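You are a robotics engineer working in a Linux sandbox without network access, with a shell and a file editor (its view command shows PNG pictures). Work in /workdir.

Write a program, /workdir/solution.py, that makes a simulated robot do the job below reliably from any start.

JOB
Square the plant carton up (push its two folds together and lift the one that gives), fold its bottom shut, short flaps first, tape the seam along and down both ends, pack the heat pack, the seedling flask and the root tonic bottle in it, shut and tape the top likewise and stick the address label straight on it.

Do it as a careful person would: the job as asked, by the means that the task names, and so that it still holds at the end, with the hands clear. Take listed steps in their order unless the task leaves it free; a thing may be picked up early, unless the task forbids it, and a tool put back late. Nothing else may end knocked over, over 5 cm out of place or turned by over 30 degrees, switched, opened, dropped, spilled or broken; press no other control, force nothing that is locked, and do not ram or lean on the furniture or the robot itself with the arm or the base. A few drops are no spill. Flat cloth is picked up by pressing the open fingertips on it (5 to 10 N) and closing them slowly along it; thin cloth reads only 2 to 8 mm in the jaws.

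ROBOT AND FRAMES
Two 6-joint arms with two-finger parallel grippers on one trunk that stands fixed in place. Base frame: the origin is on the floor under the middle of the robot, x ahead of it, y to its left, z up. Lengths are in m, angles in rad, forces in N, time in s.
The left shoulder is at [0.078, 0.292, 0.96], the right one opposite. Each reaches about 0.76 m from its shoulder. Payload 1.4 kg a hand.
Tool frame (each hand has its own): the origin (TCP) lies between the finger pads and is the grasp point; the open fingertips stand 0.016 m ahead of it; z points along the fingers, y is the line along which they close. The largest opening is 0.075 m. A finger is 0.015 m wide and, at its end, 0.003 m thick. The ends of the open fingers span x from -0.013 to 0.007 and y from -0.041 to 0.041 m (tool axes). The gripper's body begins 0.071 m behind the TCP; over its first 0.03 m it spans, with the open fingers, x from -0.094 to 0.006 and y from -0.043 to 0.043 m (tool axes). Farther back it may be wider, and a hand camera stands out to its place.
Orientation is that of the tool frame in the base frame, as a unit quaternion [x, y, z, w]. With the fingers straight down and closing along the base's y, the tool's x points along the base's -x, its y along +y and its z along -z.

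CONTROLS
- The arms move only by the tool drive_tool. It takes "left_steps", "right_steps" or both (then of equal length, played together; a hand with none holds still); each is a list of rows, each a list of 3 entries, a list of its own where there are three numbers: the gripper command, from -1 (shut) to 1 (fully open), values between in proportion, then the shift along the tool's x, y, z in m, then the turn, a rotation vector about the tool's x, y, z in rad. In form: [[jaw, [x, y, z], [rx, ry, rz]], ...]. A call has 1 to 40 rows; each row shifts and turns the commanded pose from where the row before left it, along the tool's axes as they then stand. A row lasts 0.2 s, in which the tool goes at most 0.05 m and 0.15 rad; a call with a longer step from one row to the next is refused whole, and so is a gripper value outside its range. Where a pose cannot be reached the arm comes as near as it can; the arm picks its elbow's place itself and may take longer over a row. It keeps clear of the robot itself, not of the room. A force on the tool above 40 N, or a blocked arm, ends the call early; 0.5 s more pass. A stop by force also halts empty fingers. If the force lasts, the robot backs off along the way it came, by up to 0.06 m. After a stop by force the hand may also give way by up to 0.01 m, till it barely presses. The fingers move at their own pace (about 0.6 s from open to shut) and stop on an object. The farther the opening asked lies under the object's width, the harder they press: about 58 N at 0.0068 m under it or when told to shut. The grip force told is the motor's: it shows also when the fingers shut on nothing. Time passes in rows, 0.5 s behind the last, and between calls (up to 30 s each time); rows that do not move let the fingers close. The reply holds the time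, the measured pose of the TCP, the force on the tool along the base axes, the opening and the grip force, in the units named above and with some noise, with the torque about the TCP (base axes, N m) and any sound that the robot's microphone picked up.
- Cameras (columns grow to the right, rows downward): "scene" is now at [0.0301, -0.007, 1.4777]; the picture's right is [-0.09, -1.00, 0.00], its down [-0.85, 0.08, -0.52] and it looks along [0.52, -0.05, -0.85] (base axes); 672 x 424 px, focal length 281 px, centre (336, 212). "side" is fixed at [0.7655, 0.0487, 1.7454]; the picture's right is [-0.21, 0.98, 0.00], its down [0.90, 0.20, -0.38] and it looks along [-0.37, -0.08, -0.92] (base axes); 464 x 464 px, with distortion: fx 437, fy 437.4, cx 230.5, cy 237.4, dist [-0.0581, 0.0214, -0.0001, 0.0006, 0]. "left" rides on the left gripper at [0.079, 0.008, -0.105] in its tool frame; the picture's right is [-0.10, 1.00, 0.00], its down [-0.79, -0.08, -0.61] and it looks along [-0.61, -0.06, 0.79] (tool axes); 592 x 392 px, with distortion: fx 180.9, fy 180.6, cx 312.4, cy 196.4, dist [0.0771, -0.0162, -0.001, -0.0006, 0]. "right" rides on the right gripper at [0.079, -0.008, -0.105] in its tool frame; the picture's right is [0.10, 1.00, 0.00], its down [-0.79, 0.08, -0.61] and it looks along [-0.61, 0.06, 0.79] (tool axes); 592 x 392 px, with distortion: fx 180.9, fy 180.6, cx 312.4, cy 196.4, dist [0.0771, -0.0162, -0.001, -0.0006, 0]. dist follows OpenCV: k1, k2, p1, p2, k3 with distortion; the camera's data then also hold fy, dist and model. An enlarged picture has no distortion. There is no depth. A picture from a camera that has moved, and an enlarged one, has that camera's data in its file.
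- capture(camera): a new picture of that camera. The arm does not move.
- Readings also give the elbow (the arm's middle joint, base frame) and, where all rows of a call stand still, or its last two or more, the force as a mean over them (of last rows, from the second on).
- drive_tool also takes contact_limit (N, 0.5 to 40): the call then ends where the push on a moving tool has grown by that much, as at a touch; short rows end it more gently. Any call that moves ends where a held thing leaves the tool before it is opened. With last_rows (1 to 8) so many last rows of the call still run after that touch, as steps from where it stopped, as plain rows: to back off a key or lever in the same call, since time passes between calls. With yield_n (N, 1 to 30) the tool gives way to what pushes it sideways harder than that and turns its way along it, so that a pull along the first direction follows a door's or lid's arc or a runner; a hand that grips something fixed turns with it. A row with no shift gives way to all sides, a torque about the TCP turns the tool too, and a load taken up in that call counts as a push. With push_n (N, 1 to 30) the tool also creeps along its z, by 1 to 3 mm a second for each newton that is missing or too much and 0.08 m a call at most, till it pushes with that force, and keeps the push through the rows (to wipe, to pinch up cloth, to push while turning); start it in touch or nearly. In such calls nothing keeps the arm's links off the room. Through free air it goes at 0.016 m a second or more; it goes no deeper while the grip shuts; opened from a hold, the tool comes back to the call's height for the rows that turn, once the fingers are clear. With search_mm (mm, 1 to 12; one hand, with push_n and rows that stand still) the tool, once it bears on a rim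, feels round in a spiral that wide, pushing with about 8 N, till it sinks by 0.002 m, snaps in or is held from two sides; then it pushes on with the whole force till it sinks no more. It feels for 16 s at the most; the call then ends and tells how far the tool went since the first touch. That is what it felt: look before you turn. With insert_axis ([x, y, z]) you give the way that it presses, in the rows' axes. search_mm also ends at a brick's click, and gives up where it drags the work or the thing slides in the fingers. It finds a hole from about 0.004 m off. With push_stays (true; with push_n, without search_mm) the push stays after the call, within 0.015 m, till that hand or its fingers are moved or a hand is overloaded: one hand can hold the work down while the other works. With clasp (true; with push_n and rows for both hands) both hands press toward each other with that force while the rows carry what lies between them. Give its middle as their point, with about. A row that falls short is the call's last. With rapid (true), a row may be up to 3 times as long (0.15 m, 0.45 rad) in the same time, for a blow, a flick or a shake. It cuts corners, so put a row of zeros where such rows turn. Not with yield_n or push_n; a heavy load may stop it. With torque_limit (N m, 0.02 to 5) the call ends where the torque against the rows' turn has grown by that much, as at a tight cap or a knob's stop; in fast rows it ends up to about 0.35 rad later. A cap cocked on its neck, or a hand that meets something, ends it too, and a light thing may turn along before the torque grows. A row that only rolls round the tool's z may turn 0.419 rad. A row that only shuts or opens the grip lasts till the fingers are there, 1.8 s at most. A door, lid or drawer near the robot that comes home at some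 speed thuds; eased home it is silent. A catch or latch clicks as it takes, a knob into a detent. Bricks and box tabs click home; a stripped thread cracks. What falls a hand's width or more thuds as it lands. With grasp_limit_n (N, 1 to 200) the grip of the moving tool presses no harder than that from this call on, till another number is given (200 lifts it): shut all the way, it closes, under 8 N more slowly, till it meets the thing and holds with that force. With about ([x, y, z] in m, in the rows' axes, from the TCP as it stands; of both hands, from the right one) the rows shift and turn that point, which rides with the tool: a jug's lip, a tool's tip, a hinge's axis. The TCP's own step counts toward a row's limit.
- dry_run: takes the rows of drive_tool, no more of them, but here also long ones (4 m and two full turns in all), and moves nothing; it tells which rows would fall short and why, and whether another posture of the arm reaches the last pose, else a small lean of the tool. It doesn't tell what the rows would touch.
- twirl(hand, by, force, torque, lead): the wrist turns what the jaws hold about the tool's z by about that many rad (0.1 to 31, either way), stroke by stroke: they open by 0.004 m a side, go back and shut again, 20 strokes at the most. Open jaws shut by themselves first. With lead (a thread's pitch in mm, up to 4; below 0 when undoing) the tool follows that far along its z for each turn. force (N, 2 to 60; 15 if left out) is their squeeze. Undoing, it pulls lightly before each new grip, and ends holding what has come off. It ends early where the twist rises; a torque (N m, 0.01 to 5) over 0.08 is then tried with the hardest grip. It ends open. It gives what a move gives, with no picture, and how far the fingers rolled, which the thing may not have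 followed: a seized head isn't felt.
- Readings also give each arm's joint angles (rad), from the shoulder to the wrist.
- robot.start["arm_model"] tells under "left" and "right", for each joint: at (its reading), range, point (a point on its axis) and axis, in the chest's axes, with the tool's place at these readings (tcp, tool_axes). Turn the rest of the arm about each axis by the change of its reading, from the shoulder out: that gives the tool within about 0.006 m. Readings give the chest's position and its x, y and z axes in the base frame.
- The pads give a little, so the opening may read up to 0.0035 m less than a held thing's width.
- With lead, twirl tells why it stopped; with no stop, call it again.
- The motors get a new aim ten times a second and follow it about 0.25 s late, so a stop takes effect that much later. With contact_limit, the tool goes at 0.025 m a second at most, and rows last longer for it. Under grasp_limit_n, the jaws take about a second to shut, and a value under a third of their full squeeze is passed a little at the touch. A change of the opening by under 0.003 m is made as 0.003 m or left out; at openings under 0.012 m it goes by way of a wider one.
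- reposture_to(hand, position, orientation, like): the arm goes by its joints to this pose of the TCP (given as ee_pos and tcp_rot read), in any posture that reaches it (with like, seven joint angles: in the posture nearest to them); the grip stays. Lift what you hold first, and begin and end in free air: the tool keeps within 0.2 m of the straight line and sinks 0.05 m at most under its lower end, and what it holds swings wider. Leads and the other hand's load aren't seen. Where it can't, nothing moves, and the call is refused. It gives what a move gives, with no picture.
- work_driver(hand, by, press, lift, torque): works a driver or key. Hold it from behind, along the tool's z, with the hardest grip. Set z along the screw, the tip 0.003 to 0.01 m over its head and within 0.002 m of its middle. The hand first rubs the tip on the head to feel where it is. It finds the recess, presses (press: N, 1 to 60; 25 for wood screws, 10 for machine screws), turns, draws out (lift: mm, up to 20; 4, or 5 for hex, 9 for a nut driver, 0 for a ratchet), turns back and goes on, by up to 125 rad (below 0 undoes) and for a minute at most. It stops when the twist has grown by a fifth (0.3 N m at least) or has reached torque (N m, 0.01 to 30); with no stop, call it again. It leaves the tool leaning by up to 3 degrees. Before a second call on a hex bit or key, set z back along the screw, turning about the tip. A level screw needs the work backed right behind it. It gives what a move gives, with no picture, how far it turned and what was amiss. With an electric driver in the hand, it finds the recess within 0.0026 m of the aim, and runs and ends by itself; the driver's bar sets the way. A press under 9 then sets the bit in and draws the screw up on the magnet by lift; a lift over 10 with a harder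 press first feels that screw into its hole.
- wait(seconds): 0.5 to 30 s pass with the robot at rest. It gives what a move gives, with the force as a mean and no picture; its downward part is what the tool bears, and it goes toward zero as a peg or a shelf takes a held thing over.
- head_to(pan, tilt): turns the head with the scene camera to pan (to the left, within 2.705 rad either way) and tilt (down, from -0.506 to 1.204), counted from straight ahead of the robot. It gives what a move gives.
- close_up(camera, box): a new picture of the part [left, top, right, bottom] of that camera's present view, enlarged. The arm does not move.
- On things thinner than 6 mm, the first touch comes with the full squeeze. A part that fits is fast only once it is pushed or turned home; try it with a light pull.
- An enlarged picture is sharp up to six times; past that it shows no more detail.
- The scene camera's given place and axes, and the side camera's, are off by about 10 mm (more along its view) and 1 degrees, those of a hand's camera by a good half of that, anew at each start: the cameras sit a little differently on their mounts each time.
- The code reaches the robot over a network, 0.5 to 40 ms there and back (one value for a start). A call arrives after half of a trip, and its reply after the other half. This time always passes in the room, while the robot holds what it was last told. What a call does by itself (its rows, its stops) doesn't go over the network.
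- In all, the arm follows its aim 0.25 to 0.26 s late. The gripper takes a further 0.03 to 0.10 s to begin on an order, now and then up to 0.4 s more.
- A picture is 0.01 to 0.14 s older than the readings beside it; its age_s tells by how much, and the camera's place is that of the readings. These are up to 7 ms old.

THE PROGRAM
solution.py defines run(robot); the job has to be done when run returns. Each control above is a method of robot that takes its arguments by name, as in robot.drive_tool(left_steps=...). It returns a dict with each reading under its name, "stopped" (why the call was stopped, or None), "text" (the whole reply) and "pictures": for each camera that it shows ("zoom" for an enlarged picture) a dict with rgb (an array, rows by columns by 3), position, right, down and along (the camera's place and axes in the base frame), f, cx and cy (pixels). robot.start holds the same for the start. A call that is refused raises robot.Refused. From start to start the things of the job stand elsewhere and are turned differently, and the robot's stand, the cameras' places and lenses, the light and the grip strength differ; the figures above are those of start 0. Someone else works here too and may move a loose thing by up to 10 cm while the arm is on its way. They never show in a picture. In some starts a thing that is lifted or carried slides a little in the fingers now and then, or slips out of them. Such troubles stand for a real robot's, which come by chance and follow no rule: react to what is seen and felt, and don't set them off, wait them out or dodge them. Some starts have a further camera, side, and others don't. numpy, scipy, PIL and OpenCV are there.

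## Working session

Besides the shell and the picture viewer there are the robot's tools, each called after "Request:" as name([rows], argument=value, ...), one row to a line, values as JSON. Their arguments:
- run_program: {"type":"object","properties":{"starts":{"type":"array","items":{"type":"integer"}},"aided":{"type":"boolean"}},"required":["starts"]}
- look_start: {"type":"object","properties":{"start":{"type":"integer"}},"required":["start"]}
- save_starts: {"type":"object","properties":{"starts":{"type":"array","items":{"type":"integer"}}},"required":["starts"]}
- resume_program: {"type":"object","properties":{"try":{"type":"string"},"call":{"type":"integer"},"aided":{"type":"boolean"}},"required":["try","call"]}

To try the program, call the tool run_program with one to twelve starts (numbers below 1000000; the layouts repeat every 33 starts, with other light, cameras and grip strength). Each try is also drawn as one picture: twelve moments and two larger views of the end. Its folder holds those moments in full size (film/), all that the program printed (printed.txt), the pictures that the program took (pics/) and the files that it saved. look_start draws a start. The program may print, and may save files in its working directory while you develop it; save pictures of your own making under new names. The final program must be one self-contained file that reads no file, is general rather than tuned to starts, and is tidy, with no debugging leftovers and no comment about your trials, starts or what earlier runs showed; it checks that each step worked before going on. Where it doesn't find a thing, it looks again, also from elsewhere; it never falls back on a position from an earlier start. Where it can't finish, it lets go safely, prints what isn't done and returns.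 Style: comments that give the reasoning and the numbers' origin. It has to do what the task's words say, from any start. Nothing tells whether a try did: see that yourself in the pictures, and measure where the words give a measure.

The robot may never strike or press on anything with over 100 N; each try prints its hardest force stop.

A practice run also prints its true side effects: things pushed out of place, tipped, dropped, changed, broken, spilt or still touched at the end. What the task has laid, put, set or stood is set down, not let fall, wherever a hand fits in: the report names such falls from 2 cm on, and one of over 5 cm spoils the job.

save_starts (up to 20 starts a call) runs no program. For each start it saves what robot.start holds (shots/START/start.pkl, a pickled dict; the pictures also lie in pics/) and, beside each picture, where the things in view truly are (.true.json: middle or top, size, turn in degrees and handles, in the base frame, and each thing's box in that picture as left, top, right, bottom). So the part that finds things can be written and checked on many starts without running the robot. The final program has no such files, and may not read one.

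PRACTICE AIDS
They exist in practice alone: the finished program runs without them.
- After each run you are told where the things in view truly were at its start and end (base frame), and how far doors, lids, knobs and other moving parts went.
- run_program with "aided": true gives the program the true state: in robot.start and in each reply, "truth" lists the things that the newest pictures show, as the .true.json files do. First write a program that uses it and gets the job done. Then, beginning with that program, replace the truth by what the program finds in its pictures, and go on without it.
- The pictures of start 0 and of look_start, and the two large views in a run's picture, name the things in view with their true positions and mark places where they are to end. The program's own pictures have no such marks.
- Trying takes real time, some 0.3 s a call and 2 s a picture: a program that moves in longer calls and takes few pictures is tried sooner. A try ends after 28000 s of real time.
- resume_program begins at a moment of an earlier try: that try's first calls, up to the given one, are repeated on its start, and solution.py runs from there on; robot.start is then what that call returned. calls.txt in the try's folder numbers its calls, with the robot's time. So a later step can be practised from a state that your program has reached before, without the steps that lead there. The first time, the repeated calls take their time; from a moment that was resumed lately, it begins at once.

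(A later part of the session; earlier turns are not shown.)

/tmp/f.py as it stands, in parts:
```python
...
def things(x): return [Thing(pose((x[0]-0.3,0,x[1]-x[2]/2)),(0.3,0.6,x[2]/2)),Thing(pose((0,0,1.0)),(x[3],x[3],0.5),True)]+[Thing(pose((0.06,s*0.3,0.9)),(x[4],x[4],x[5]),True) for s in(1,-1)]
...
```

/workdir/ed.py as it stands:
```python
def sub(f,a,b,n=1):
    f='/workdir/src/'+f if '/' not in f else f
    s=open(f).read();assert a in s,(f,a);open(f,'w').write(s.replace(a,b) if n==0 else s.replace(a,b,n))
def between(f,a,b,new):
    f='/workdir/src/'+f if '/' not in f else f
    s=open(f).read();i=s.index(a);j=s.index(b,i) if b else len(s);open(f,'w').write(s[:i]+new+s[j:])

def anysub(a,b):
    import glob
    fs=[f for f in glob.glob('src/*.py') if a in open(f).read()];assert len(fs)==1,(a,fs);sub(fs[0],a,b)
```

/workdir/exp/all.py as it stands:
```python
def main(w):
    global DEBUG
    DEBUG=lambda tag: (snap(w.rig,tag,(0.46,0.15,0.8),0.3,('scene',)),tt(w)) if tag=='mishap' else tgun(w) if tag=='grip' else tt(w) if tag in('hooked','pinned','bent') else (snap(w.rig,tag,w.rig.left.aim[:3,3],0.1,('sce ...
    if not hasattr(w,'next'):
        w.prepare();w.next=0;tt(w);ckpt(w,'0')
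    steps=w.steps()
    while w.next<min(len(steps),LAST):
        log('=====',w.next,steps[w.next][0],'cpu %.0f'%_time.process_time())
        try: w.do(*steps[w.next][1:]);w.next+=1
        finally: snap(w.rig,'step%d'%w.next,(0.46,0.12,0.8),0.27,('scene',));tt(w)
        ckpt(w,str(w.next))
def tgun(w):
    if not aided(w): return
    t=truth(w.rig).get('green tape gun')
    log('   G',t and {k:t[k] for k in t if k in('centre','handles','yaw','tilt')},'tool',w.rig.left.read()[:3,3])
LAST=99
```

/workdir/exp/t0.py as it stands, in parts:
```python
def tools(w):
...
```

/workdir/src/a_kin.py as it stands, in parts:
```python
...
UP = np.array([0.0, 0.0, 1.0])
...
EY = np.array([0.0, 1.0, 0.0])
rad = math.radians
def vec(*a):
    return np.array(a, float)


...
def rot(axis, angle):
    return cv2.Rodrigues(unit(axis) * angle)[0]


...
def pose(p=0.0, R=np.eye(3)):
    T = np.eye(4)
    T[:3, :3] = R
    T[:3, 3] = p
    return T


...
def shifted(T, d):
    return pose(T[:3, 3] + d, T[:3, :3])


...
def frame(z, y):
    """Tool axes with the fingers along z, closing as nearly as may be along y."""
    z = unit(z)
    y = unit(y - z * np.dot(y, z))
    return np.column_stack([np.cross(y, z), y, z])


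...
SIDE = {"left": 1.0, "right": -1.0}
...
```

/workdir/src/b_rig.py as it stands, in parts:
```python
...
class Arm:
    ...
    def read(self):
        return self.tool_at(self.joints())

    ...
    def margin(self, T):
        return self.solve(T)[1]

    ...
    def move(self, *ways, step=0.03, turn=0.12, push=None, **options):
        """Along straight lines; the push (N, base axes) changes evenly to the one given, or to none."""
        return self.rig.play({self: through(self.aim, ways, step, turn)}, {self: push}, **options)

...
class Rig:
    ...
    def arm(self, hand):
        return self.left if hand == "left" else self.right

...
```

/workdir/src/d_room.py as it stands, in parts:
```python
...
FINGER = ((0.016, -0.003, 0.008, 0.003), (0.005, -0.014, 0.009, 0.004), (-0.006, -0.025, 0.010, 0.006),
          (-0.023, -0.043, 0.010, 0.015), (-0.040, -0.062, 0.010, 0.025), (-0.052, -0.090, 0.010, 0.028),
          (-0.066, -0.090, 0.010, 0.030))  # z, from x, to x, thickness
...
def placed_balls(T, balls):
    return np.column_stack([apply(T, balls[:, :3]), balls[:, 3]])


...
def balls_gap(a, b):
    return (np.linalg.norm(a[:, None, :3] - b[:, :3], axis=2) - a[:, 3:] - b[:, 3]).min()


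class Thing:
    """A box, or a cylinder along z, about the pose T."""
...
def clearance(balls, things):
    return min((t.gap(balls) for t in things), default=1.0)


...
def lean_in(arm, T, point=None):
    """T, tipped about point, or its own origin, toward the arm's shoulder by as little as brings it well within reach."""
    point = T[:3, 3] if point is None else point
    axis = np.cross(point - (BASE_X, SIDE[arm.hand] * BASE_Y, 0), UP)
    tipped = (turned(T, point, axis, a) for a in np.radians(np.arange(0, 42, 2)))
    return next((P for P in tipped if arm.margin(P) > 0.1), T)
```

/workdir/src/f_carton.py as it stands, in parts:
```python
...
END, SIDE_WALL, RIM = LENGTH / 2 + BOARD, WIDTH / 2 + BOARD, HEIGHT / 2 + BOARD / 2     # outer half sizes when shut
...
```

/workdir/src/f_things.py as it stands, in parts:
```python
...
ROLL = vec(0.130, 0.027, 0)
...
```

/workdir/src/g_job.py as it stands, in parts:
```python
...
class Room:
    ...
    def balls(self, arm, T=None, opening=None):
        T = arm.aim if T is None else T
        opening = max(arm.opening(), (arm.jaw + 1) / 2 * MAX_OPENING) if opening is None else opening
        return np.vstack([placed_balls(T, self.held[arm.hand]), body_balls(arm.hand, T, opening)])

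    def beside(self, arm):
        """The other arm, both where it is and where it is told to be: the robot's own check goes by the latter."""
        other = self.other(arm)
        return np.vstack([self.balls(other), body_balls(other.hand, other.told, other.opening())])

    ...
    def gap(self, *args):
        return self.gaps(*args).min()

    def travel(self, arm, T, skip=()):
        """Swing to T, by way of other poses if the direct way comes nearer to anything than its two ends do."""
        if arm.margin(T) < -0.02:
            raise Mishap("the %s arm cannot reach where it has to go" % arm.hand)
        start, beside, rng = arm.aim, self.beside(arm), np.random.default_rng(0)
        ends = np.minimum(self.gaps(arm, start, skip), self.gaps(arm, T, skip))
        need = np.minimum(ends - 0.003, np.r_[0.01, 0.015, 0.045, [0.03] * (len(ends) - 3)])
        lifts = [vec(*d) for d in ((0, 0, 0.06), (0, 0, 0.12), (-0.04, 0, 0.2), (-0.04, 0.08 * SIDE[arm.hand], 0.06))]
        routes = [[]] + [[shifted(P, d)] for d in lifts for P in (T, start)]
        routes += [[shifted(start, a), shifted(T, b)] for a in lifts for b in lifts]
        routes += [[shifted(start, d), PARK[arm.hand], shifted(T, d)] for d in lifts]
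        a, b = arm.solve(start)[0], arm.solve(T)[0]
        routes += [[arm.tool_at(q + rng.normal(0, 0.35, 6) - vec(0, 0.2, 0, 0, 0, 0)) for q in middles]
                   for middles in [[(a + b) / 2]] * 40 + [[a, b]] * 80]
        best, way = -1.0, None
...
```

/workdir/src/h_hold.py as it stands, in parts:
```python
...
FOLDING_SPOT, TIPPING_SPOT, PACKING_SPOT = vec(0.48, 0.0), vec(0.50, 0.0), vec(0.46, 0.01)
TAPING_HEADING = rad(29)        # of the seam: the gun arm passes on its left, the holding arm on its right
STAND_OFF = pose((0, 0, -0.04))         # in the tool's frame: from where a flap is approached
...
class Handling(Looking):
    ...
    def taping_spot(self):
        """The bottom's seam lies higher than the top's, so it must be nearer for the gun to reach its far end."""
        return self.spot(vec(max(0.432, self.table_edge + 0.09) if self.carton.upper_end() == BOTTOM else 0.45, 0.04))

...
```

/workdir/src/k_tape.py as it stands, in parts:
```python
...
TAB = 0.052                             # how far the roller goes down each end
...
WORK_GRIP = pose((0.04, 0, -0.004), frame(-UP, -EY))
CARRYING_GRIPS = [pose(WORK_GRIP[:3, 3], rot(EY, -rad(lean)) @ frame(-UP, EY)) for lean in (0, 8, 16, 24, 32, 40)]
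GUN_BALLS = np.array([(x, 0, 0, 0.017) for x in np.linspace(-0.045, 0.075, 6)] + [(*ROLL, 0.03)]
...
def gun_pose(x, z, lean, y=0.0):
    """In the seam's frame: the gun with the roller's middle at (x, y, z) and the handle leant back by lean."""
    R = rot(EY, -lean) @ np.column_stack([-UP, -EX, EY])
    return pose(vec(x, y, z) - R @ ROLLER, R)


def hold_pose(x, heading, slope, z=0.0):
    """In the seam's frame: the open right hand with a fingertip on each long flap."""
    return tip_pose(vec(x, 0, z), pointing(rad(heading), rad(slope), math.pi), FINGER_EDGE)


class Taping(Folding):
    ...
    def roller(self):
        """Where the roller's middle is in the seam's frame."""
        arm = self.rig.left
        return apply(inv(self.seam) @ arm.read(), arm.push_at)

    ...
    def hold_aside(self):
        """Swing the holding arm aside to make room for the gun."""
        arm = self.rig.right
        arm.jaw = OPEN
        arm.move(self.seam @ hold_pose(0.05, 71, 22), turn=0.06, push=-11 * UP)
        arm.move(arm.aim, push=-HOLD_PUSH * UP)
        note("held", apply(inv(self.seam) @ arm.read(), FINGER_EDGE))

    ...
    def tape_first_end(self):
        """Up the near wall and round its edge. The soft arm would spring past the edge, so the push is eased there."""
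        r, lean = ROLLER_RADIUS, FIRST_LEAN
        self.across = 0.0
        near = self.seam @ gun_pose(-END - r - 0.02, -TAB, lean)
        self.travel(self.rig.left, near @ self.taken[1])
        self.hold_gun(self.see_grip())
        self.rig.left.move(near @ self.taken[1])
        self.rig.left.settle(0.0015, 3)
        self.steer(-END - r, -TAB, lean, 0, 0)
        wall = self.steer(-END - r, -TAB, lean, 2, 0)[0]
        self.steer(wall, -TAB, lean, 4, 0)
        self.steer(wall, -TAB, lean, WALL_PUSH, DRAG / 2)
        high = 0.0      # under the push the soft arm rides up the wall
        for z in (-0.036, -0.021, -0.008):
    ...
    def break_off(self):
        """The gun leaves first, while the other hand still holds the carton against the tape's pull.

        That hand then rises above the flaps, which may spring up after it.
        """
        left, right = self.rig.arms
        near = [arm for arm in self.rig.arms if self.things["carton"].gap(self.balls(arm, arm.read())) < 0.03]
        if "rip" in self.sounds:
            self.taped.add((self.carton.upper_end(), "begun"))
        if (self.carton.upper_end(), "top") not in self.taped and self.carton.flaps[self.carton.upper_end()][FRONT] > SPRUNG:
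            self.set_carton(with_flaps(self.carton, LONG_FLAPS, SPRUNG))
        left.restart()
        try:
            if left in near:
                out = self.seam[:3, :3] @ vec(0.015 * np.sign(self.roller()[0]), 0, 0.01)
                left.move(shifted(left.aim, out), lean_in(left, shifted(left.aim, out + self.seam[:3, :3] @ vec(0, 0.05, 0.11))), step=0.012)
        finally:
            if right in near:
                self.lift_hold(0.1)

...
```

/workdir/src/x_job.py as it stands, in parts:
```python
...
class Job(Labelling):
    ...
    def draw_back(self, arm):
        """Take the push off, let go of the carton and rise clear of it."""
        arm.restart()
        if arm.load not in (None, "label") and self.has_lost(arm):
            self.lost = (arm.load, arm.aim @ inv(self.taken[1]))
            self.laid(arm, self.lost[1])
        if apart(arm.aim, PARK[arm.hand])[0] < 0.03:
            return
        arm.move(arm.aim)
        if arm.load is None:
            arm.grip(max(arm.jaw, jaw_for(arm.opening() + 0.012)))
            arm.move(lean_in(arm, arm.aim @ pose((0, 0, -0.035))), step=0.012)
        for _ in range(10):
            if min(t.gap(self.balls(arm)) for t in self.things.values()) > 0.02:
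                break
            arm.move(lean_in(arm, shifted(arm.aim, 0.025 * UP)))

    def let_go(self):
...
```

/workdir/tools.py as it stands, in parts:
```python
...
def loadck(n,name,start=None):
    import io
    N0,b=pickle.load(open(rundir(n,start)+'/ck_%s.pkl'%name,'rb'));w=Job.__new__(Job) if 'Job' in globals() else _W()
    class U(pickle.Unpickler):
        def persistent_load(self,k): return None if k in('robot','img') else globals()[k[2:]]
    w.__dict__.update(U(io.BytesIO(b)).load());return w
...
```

```bash
cd /workdir && cat > /tmp/e.py <<'EOF'
exec(open('/workdir/ed.py').read())
sub('h_hold.py','TAPING_HEADING = rad(29) ','TAPING_HEADING = rad(27) ')
sub('h_hold.py','else 0.45, 0.04))','else 0.45, 0.045))')
sub('k_tape.py','hold_pose(0.05, 71, 22)','hold_pose(0.05, 73, 22)')
sub('k_tape.py','''        near = self.seam @ gun_pose(-END - r - 0.02, -TAB, lean)
        self.travel(self.rig.left, near @ self.taken[1])
''','''        aside, near = (self.seam @ gun_pose(-END - r - 0.02, -TAB, lean, y) for y in (0.04, 0))
        self.travel(self.rig.left, aside @ self.taken[1])       # the swing must keep well clear of the holding arm's elbow
''')
sub('k_tape.py','''vec(0.015 * np.sign(self.roller()[0]), 0, 0.01)''','''vec(0.015 * np.sign(self.roller()[0]), 0.008, 0.01)''')
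sub('g_job.py','np.r_[0.01, 0.015, 0.045, [0.03]','np.r_[0.01, 0.015, 0.07 if arm.weight else 0.05, [0.03]')
sub('x_job.py','''            if min(t.gap(self.balls(arm)) for t in self.things.values()) > 0.02:
                break
            arm.move(lean_in(arm, shifted(arm.aim, 0.025 * UP)))
''','''            is_clear = clearance(self.balls(arm), self.things.values()) > 0.02
            if is_clear and balls_gap(self.balls(arm), self.beside(arm)) > 0.07:
                break
            arm.move(lean_in(arm, shifted(arm.aim, 0.025 * (SIDE[arm.hand] * EY if is_clear else UP))))
''')
sub('x_job.py','let go of the carton and rise clear of it.','let go of the carton, rise clear of it and draw away from the other arm.')
EOF
python3 /tmp/e.py; ./md 133 207 15 5 ""
```

```text
resume try runs/133_start207 call 673
```

Request:
resume_program(try="runs/133_start207", call=673)

```text
start 207: the program ran to its end; ended at 1419 s after 204 calls; force stops 0; side effects: mo gun is still touched; picture: runs/134_start207/film.png
truly, at the start (base frame, m): heat pack middle [0.669, 0.316, 0.751], turned 94.0 degrees; plant carton inside top [0.473, 0.146, 0.818], turned -100.0 degrees; seedling flask middle [0.428, 0.324, 0.779], turned -92.0 degrees; root tonic bottle middle [0.517, 0.32, 0.781], turned -118.0 degrees; address label middle [0.461, -0.188, 0.815], turned -124.0 degrees; plant carton back bottom flap middle [0.403, 0.007, 0.751], turned to 0.0 degrees (shut 90.0, open 0.0); plant carton left bottom flap middle [0.44, 0.188, 0.748], turned to 0.0 degrees (shut 90.0, open 0.0); plant carton back wall middle [0.495, -0.01, 0.751], turned to 178.0 degrees (shut 90.0, open 0.0); plant carton front bottom flap middle [0.43, 0.154, 0.742],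 turned to 0.0 degrees (shut 90.0, open 0.0); green tape gun middle [0.52, 0.478, 0.769], turned -2.0 degrees; label feeder middle [0.482, -0.202, 0.777], turned -124.0 degrees; plant carton left wall middle [0.529, 0.172, 0.748], turned to 2.0 degrees (shut 90.0, open 0.0); plant carton back top flap middle [0.587, -0.027, 0.751], turned to 0.0 degrees (shut 90.0, open 0.0); plant carton left top flap middle [0.617, 0.155, 0.748], turned to 0.0 degrees (shut 90.0, open 0.0); plant carton front top flap middle [0.614, 0.12, 0.742], turned to 0.0 degrees (shut 90.0, open 0.0)
truly, at the end (base frame, m): plant carton middle [0.495, -0.028, 0.797], turned -152.0 degrees; heat pack middle [0.395, 0.033, 0.758], turned 24.0 degrees; plant carton inside top [0.459, 0.04, 0.748], turned -152.0 degrees; seedling flask middle [0.479, 0.016, 0.783], turned 66.0 degrees; root tonic bottle middle [0.456, 0.084, 0.784], turned -151.0 degrees; address label middle [0.461, -0.188, 0.815], turned -124.0 degrees; green tape gun middle [0.247, 0.726, 0.769], turned -19.0 degrees; parts block middle [0.408, -0.72, 0.748], turned -90.0 degrees; level float middle [0.408, -0.763, 0.789], turned -90.0 degrees; pot deck middle [0.518, -0.495, 0.754], turned -2.0 degrees; level tube middle [0.408, -0.812, 0.78], turned -90.0 degrees; folded green t-shirt middle [0.655, 0.761, 0.769], turned -89.0 degrees
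truly, parts that move: plant carton back bottom flap turns from 90 (shut) to 0 (open) degrees: 0 at the start, 0 to 90.3 on the way, 90 at the end; plant carton left bottom flap turns from 90 (shut) to 0 (open) degrees: 0 at the start, 0 to 91.2 on the way, 89.7 at the end; plant carton back wall turns from 90 (shut) to 0 (open) degrees: 178 at the start, 87.9 to 178 on the way, 88 at the end; plant carton front bottom flap turns from 90 (shut) to 0 (open) degrees: 0 at the start, 0 to 90.3 on the way, 90 at the end; plant carton left wall turns from 90 (shut) to 0 (open) degrees: 2 at the start, 2 to 92.1 on the way, 92 at the end; plant carton back top flap turns from 90 (shut) to 0 (open) degrees: 0 at the start, -1.9 to 90.4 on the way, 90.4 at the end; plant carton left top flap turns from 90 (shut) to 0 (open) degrees: 0 at the start, 0 to 92.9 on the way, 92.8 at the end; plant carton front top flap turns from 90 (shut) to 0 (open) degrees: 0 at the start, -1.6 to 90.5 on the way, 90.4 at the end
EXC <run_path>.Mishap: the fingers have met something on their way to the gun
```

```bash
cd /workdir && ./dg 134 '*' 300; ./lv 134 | grep "label\|rips\|grip"; ./mont 2 800 $(ls runs/134_start207/s_*step17.png runs/134_start207/s_*step20.png)
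```

```text
start207: 
   S17 [788] MISHAP the fingers have met something on their way to the gun++++++

[719] grip [-0.003   0.     -0.0098] roller [ 0.0034 -0.      0.0024] share 0.43
[738] rips near end 5
[739] grip [-0.0028  0.     -0.0105] roller [ 0.0032 -0.      0.004 ] share 0.40
[747] rips top 7
[748] grip [-0.0059  0.     -0.0052] roller [ 0.0056 -0.      0.0096] share 0.24
[767] rips far end 3
    self.take_gun(grip)ls: cannot access 'runs/134_start207/s_*step20.png': No such file or directory
```

View /tmp/a.png

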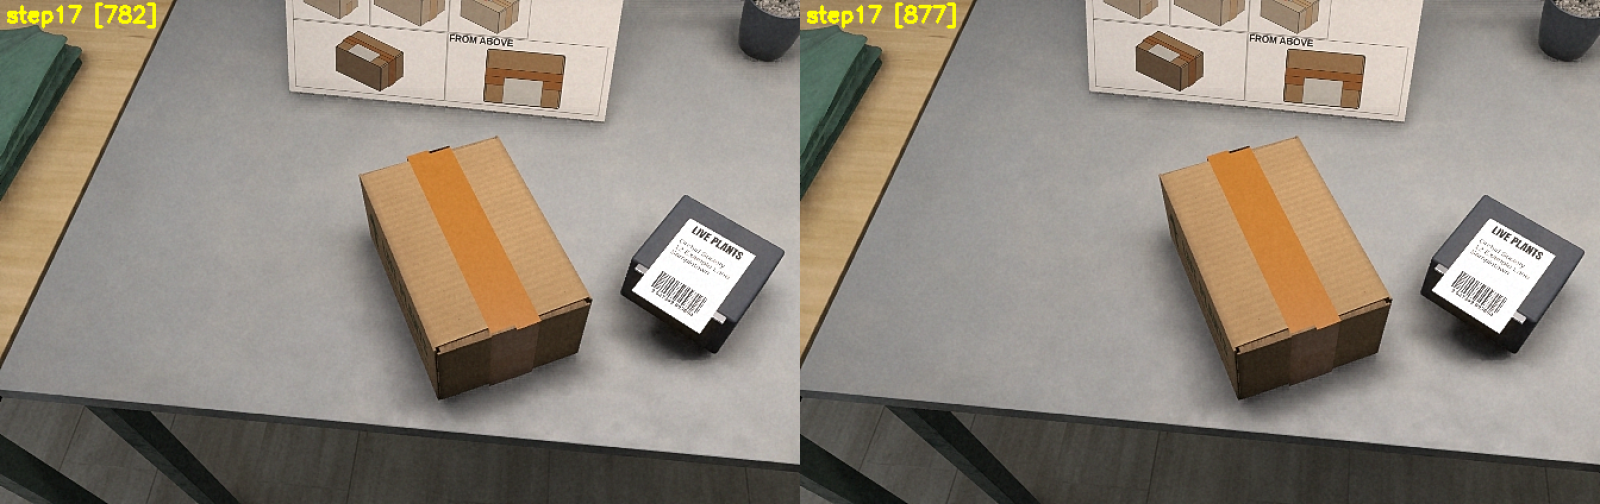

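```bash
cd /workdir && grep -v "pinch . \|CKPT\|\] carry\|see label" runs/134_start207/log.txt | awk -F'[][]' '{ if ($2+0>0) n=$2+0; if (n>=780 && n<=804) print }' | cut -c1-200; ./rc 134 207 783 790 left | cut -c1-170; grep -h "close in" runs/128_*/log.txt | awk '{gsub(/[\[\]]/," "); if ($6>0.004) print}' | head -20
```

```text
[780] carton False [0.4556 0.0462 0.7973] 90.0 [40249] fill 0.984 off 0.0087
===== 17 put the tape gun back cpu 13
[784] see gun left [0.1443 0.7424] -17.038967648626407 share 0.88 moved 0.0022
[787] last look gun 0.8717948717948718 0.006177123291026117
[788] close in [0.0031 0.0082 0.0109]
[788] MISHAP the fingers have met something on their way to the gun
[789] mishap l tip [0.004  0.8274 0.7835] m-a [ 3.  8. 11.] a2.1 F [-2.4 -2.5  5.7] op 0.0745
[789] mishap r tip [ 0.2534 -0.5447  0.993 ] m-a [ 0. -1.  3.] a0.3 F [ 0.4  0.  -1.5] op 0.0751
[795] carton False [0.455  0.0462 0.7973] 90.0 [40725] fill 0.983 off 0.0018
[799] see gun left [0.1447 0.7416] -17.126319101405638 share 0.90 moved 0.0009
[802] last look gun 0.8461538461538461 0.006150859804316825
[803] close in [0.0019 0.008  0.0111]
[803] MISHAP the fingers have met something on their way to the gun
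[804] mishap l tip [0.0043 0.8286 0.7835] m-a [ 2.  8. 11.] a2.0 F [-1.8 -3.3  5.3] op 0.0745
[804] mishap r tip [ 0.2531 -0.5453  0.9936] m-a [-0. -1.  0.] a0.2 F [ 1.  -0.6 -0.9] op 0.0751
783 drive_ 12 aim [0.18  0.73  0.845] told [0.256 0.54  1.008] read [0.183 0.73  0.848] q [-1.19  0.74  1.35  1.01  1.58 -1.46] F [ 0. -3.  0.] op 0.074 
784 captur - aim [0.18  0.73  0.845] told [0.182 0.736 0.844] read [0.183 0.73  0.848] q [-1.19  0.74  1.35  1.01  1.58 -1.46] F [ 0. -3.  0.] op 0.074 
785 drive_ 2 aim [0.183 0.731 0.8  ] told [0.182 0.736 0.844] read [0.184 0.729 0.8  ] q [-1.19  0.81  1.41  0.88  1.58 -1.45] F [-2. -4.  2.] op 0.074 
786 drive_ 1 aim [0.183 0.731 0.8  ] told [0.185 0.729 0.795] read [0.187 0.731 0.802] q [-1.19  0.82  1.4   0.89  1.57 -1.44] F [-3. -3.  0.] op 0.074 
787 captur - aim [0.183 0.731 0.8  ] told [0.191 0.733 0.801] read [0.187 0.731 0.802] q [-1.19  0.82  1.4   0.89  1.57 -1.44] F [-3. -3.  0.] op 0.074 
788 drive_ 3 aim [0.183 0.731 0.765] told [0.191 0.733 0.801] read [0.189 0.74  0.778] q [-1.19  0.86  1.42  0.79  1.57 -1.44] F [-2. -2.  6.] op 0.074 
789 close_ - aim [0.183 0.731 0.765] told [0.19  0.731 0.76 ] read [0.189 0.74  0.778] q [-1.19  0.86  1.42  0.79  1.57 -1.44] F [-2. -2.  6.] op 0.074 
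790 drive_ 1 aim [0.186 0.739 0.776] told [0.19  0.731 0.76 ] read [0.189 0.742 0.779] q [-1.19  0.86  1.42  0.79  1.58 -1.44] F [ 2.  7. -0.] op 0.074 
 79  close in  0.0002 0.0016 0.0044 
 82  close in  -0.0001  0.0023  0.0106 
 100  close in  -0.0016  0.0016  0.0082 
 79  close in  -0.0005  0.0012  0.0053 
 76  close in  -0.0004  0.0005  0.01   
 97  close in  0.0013 0.0027 0.0115 
 114  close in  -0.0011  0.0019  0.0089 
 109  close in   0.0007 -0.0007  0.0051 
```

```bash
cd /workdir && grep -n "^ROLL\b\|ROLL =" src/*.py | head; cat > /tmp/t.py <<'EOF'
exec(open('/workdir/tools.py').read())
roll=Thing(pose(ROLL),(0.054,0.054,0.025),True)
def dense(op):
    out=[]
    F=np.array(FINGER)
    for z in np.arange(0.016,-0.066,-0.002):
        x0,x1,t=(np.interp(-z,-F[:,0],F[:,i]) for i in (1,2,3))
        out+=[(x,s*(op/2+y),z,0) for s in(-1,1) for y in (0,t/2,t) for x in np.linspace(x0,x1,8)]
    return np.array(out)
for gx in (0.04,0.033,0.026):
  for op in (0.075,0.055,0.045,0.022):
    print(gx,op,['%.4f'%roll.gap(placed_balls(pose((gx,0,-0.004),rot(EY,-rad(lean))@frame(-UP,EY)),dense(op))) for lean in (0,8,16,24,32)], 'work %.4f'%roll.gap(placed_balls(pose((gx,0,-0.004),WORK_GRIP[:3,:3]),dense(op))))
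w=loadck(134,'17');arm=w.rig.left
for g in CARRYING_GRIPS: print([round(arm.margin(shifted(P@g,0.04*UP)),2) for P in (w.gun_home,w.places['gun'])])
EOF
python3 /tmp/t.py; sed -n 1,60p src/f_things.py
```

```text
src/f_things.py:11:ROLL = vec(0.130, 0.027, 0)
0.04 0.075 ['-0.0050', '-0.0014', '0.0044', '0.0101', '0.0155'] work 0.0267
0.04 0.055 ['-0.0059', '-0.0014', '0.0035', '0.0093', '0.0147'] work 0.0260
0.04 0.045 ['-0.0059', '-0.0014', '0.0035', '0.0093', '0.0147'] work 0.0260
0.04 0.022 ['-0.0059', '-0.0014', '0.0035', '0.0094', '0.0149'] work 0.0260
0.033 0.075 ['-0.0023', '0.0036', '0.0102', '0.0165', '0.0222'] work 0.0336
0.033 0.055 ['-0.0030', '0.0028', '0.0095', '0.0157', '0.0215'] work 0.0330
0.033 0.045 ['-0.0030', '0.0029', '0.0096', '0.0158', '0.0215'] work 0.0330
0.033 0.022 ['-0.0030', '0.0028', '0.0095', '0.0158', '0.0216'] work 0.0330
0.026 0.075 ['0.0010', '0.0087', '0.0160', '0.0229', '0.0289'] work 0.0406
0.026 0.055 ['0.0010', '0.0080', '0.0154', '0.0222', '0.0283'] work 0.0400
0.026 0.045 ['0.0010', '0.0081', '0.0155', '0.0222', '0.0283'] work 0.0400
0.026 0.022 ['0.0010', '0.0080', '0.0154', '0.0222', '0.0283'] work 0.0400
[np.float64(0.54), np.float64(0.6)]
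[np.float64(0.76), np.float64(0.55)]
[np.float64(0.98), np.float64(0.49)]
[np.float64(1.19), np.float64(0.43)]
[np.float64(1.09), np.float64(0.36)]
[np.float64(0.94), np.float64(0.28)]


# ------------------------------------------------------------ the other things
# Each is known by a few parts of one colour, given in its own frame; sizes and colours were measured in
# enlarged pictures. The gun's frame lies in its handle: x toward the roller, y toward the side of the roll.

HALF = {"heat pack": (0.045, 0.025, 0.011), "flask": (0.0265, 0.0265, 0.0395), "bottle": (0.019, 0.019, 0.041),
        "label": (0.057, 0.038, 0.0005)}
ITEMS = ("flask", "bottle", "heat pack")
SEEN = 0.6              # the share of a thing's outline that must show
ROLL = vec(0.130, 0.027, 0)
FEEDER = Thing(pose((0.026, 0, -0.0375)), (0.059, 0.06, 0.0375))        # in the label's frame, whose -x end overhangs
# Each thing's frame over a level one on the work top: as it should stand, and as an item lies that has fallen over.
STANCE = {"gun": pose(0.029 * UP), "label": pose(0.075 * UP), **{name: pose(HALF[name][2] * UP) for name in ITEMS}}
FALLEN = {name: pose(HALF[name][1] * UP, rot(EX if name == "heat pack" else EY, math.pi / 2)) for name in ITEMS}


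def disc(middle, radius, half_height):
    return Thing(pose(middle), (radius, radius, half_height), True)


def silhouette(view, T, part):
    """The corners of the outline that this convex part shows."""
    points = part.points()
    return points[cv2.convexHull(view.project(apply(T, points)).astype(np.float32), returnPoints=False).ravel()]


def band(view, T, part):
    """The outline of what shows of a cylinder's side."""
    facing = math.atan2(*apply(inv(T @ part.T), view.T[:3, 3] + 0.2 * UP)[1::-1])
    return apply(part.T, np.array([(math.cos(a), math.sin(a), z) for z in (1, -1) for a in facing + z * np.linspace(-1, 1, 7)]) * part.half)


# (colour, shape, its outline if that is sharp enough to measure by)
PARTS = {"heat pack": [("orange", Thing(pose(), HALF["heat pack"]), silhouette)],
         "flask": [("pale", disc((0, 0, 0.0395), 0.0255, 0.0), silhouette)],
         "bottle": [("dark", disc((0, 0, 0.0345), 0.0115, 0.0065), silhouette), ("brown", disc((0, 0, 0.0125), 0.019, 0.0045), silhouette)],
         "gun": [("green", Thing(pose((0.003, 0, 0)), (0.0635, 0.0103, 0.0165)), silhouette),
                 ("green", disc(ROLL + 0.025 * UP, 0.037, 0.0), silhouette), ("tape", disc(ROLL, 0.054, 0.025), None)],
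         "label": [("white", Thing(pose(), HALF["label"]), silhouette), ("dark", FEEDER, None)]}
LID = disc((0, 0, 0.0335), 0.0255, 0.006)
# The parts of a fallen item, and the least score and share by which it stands out from the other things.
FALLEN_PARTS = {"heat pack": (PARTS["heat pack"], 0.6, 0.7),
                "flask": ([("pale", LID, band), ("leaf", disc((0, 0, -0.004), 0.014, 0.012), None)], 1.08, 0.42),
                "bottle": ([PARTS["bottle"][0], ("brown", disc((0, 0, -0.01), 0.019, 0.031), silhouette)], 0.75, 0.67)}
YAWS = {"heat pack": np.arange(0, 180, 7.5), "flask": [0], "bottle": [0], "gun": np.arange(-75, 76, 3), "label": np.arange(-75, 76, 5)}


def has_fallen(T):
    return T[2, 2] < 0.5


def shape_of(name, T):
    """A box or cylinder round the whole thing."""
    if name == "gun":
        return Thing(T @ pose((0.0945, 0.018, 0)), (0.154, 0.063, 0.029))
    return Thing(T, HALF[name], name in ("flask", "bottle"))


def ramp(value, off, on):
```

```bash
cd /workdir && cat > /tmp/e.py <<'EOF'
exec(open('/workdir/ed.py').read())
sub('k_tape.py','''CARRYING_GRIPS = [pose(WORK_GRIP[:3, 3], rot(EY, -rad(lean)) @ frame(-UP, EY)) for lean in (0, 8, 16, 24, 32, 40)]''',
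'''# In the other grips the wide side of the fingers faces the roll, and clears it only if they lean by 20 degrees.
CARRYING_GRIPS = [pose(WORK_GRIP[:3, 3], rot(EY, -rad(lean)) @ frame(-UP, EY)) for lean in (20, 27, 34, 41)]''')
EOF
python3 /tmp/e.py; ./md 134 207 17 3 ""
```

```text
resume try runs/134_start207 call 782
```

Request:
resume_program(try="runs/134_start207", call=782)

```text
start 207: the program ran to its end; ended at 1404 s after 62 calls; force stops 0; side effects: none; picture: runs/135_start207/film.png
truly, at the start (base frame, m): heat pack middle [0.669, 0.316, 0.751], turned 94.0 degrees; plant carton inside top [0.473, 0.146, 0.818], turned -100.0 degrees; seedling flask middle [0.428, 0.324, 0.779], turned -92.0 degrees; root tonic bottle middle [0.517, 0.32, 0.781], turned -118.0 degrees; address label middle [0.461, -0.188, 0.815], turned -124.0 degrees; plant carton back bottom flap middle [0.403, 0.007, 0.751], turned to 0.0 degrees (shut 90.0, open 0.0); plant carton left bottom flap middle [0.44, 0.188, 0.748], turned to 0.0 degrees (shut 90.0, open 0.0); plant carton back wall middle [0.495, -0.01, 0.751], turned to 178.0 degrees (shut 90.0, open 0.0); plant carton front bottom flap middle [0.43, 0.154, 0.742], turned to 0.0 degrees (shut 90.0, open 0.0); green tape gun middle [0.52, 0.478, 0.769], turned -2.0 degrees; label feeder middle [0.482, -0.202, 0.777], turned -124.0 degrees; plant carton left wall middle [0.529, 0.172, 0.748], turned to 2.0 degrees (shut 90.0, open 0.0); plant carton back top flap middle [0.587, -0.027, 0.751], turned to 0.0 degrees (shut 90.0, open 0.0); plant carton left top flap middle [0.617, 0.155, 0.748], turned to 0.0 degrees (shut 90.0, open 0.0); plant carton front top flap middle [0.614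, 0.12, 0.742], turned to 0.0 degrees (shut 90.0, open 0.0)
truly, at the end (base frame, m): plant carton middle [0.481, -0.032, 0.797], turned -148.0 degrees; heat pack middle [0.376, 0.021, 0.758], turned 29.0 degrees; seedling flask middle [0.462, 0.01, 0.783], turned 71.0 degrees; root tonic bottle middle [0.433, 0.077, 0.784], turned -147.0 degrees; address label middle [0.424, 0.063, 0.855], turned -58.0 degrees; parts block middle [0.408, -0.72, 0.748], turned -90.0 degrees; level float middle [0.408, -0.763, 0.789], turned -90.0 degrees; green tape gun middle [0.508, 0.48, 0.769], turned -1.0 degrees; pot deck middle [0.518, -0.495, 0.754], turned -2.0 degrees; level tube middle [0.408, -0.812, 0.78], turned -90.0 degrees
truly, parts that move: plant carton back bottom flap turns from 90 (shut) to 0 (open) degrees: 0 at the start, 0 to 90.1 on the way, 90 at the end; plant carton left bottom flap turns from 90 (shut) to 0 (open) degrees: 0 at the start, 0 to 89.8 on the way, 89.7 at the end; plant carton back wall turns from 90 (shut) to 0 (open) degrees: 178 at the start, 87.9 to 178 on the way, 88 at the end; plant carton front bottom flap turns from 90 (shut) to 0 (open) degrees: 0 at the start, 0 to 90.1 on the way, 90 at the end; plant carton left wall turns from 90 (shut) to 0 (open) degrees: 2 at the start, 2 to 92.1 on the way, 92 at the end; plant carton back top flap turns from 90 (shut) to 0 (open) degrees: 0 at the start, -1.4 to 90.4 on the way, 90.4 at the end; plant carton left top flap turns from 90 (shut) to 0 (open) degrees: 0 at the start, 0 to 92.9 on the way, 92.7 at the end; plant carton front top flap turns from 90 (shut) to 0 (open) degrees: 0 at the start, 0 to 90.5 on the way, 90.4 at the end
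```

```bash
cd /workdir && ./dg 135 '*' 300; ./lv 135 | grep "label\|close in\|pick"; ./mont 2 800 $(ls runs/135_start207/s_*step18.png runs/135_start207/s_*step20.png)
```

```text
start207: 
[788] close in [-0.0002 -0.0003  0.0004]
[789] pick gun 0.022 0.022
===== 18 stick the label on cpu 10
[802] label plan 0.008 [55. 15. 90.]
[804] label plan 0.008 [55. 15. 90.]
[819] label [0.0063 0.006 ] 0.26457701025739794 share 0.95
[831] label [ 0.0015 -0.0011] -0.34870163353953876 share 1.00
[833] label [ 0.0015 -0.0011] -0.34972738400862263 share 1.00
```

View /tmp/a.png

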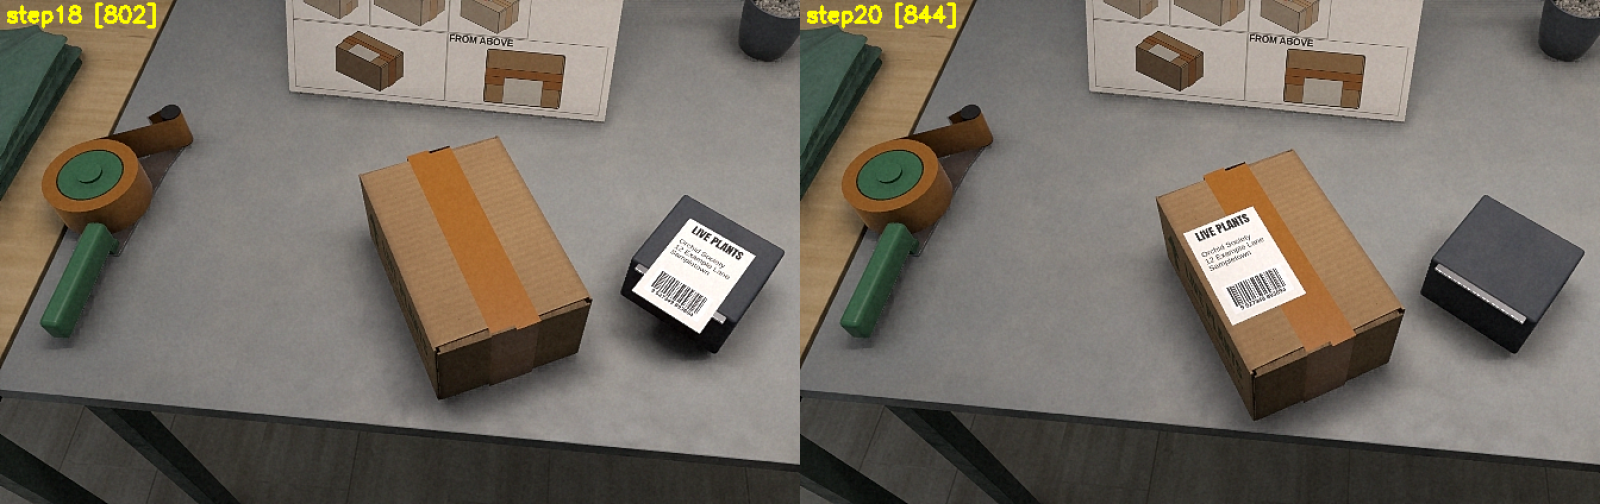

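```bash
cd /workdir && cp -r src src_old18 && ./mk exp/all.py
```

```text
(no output)
```

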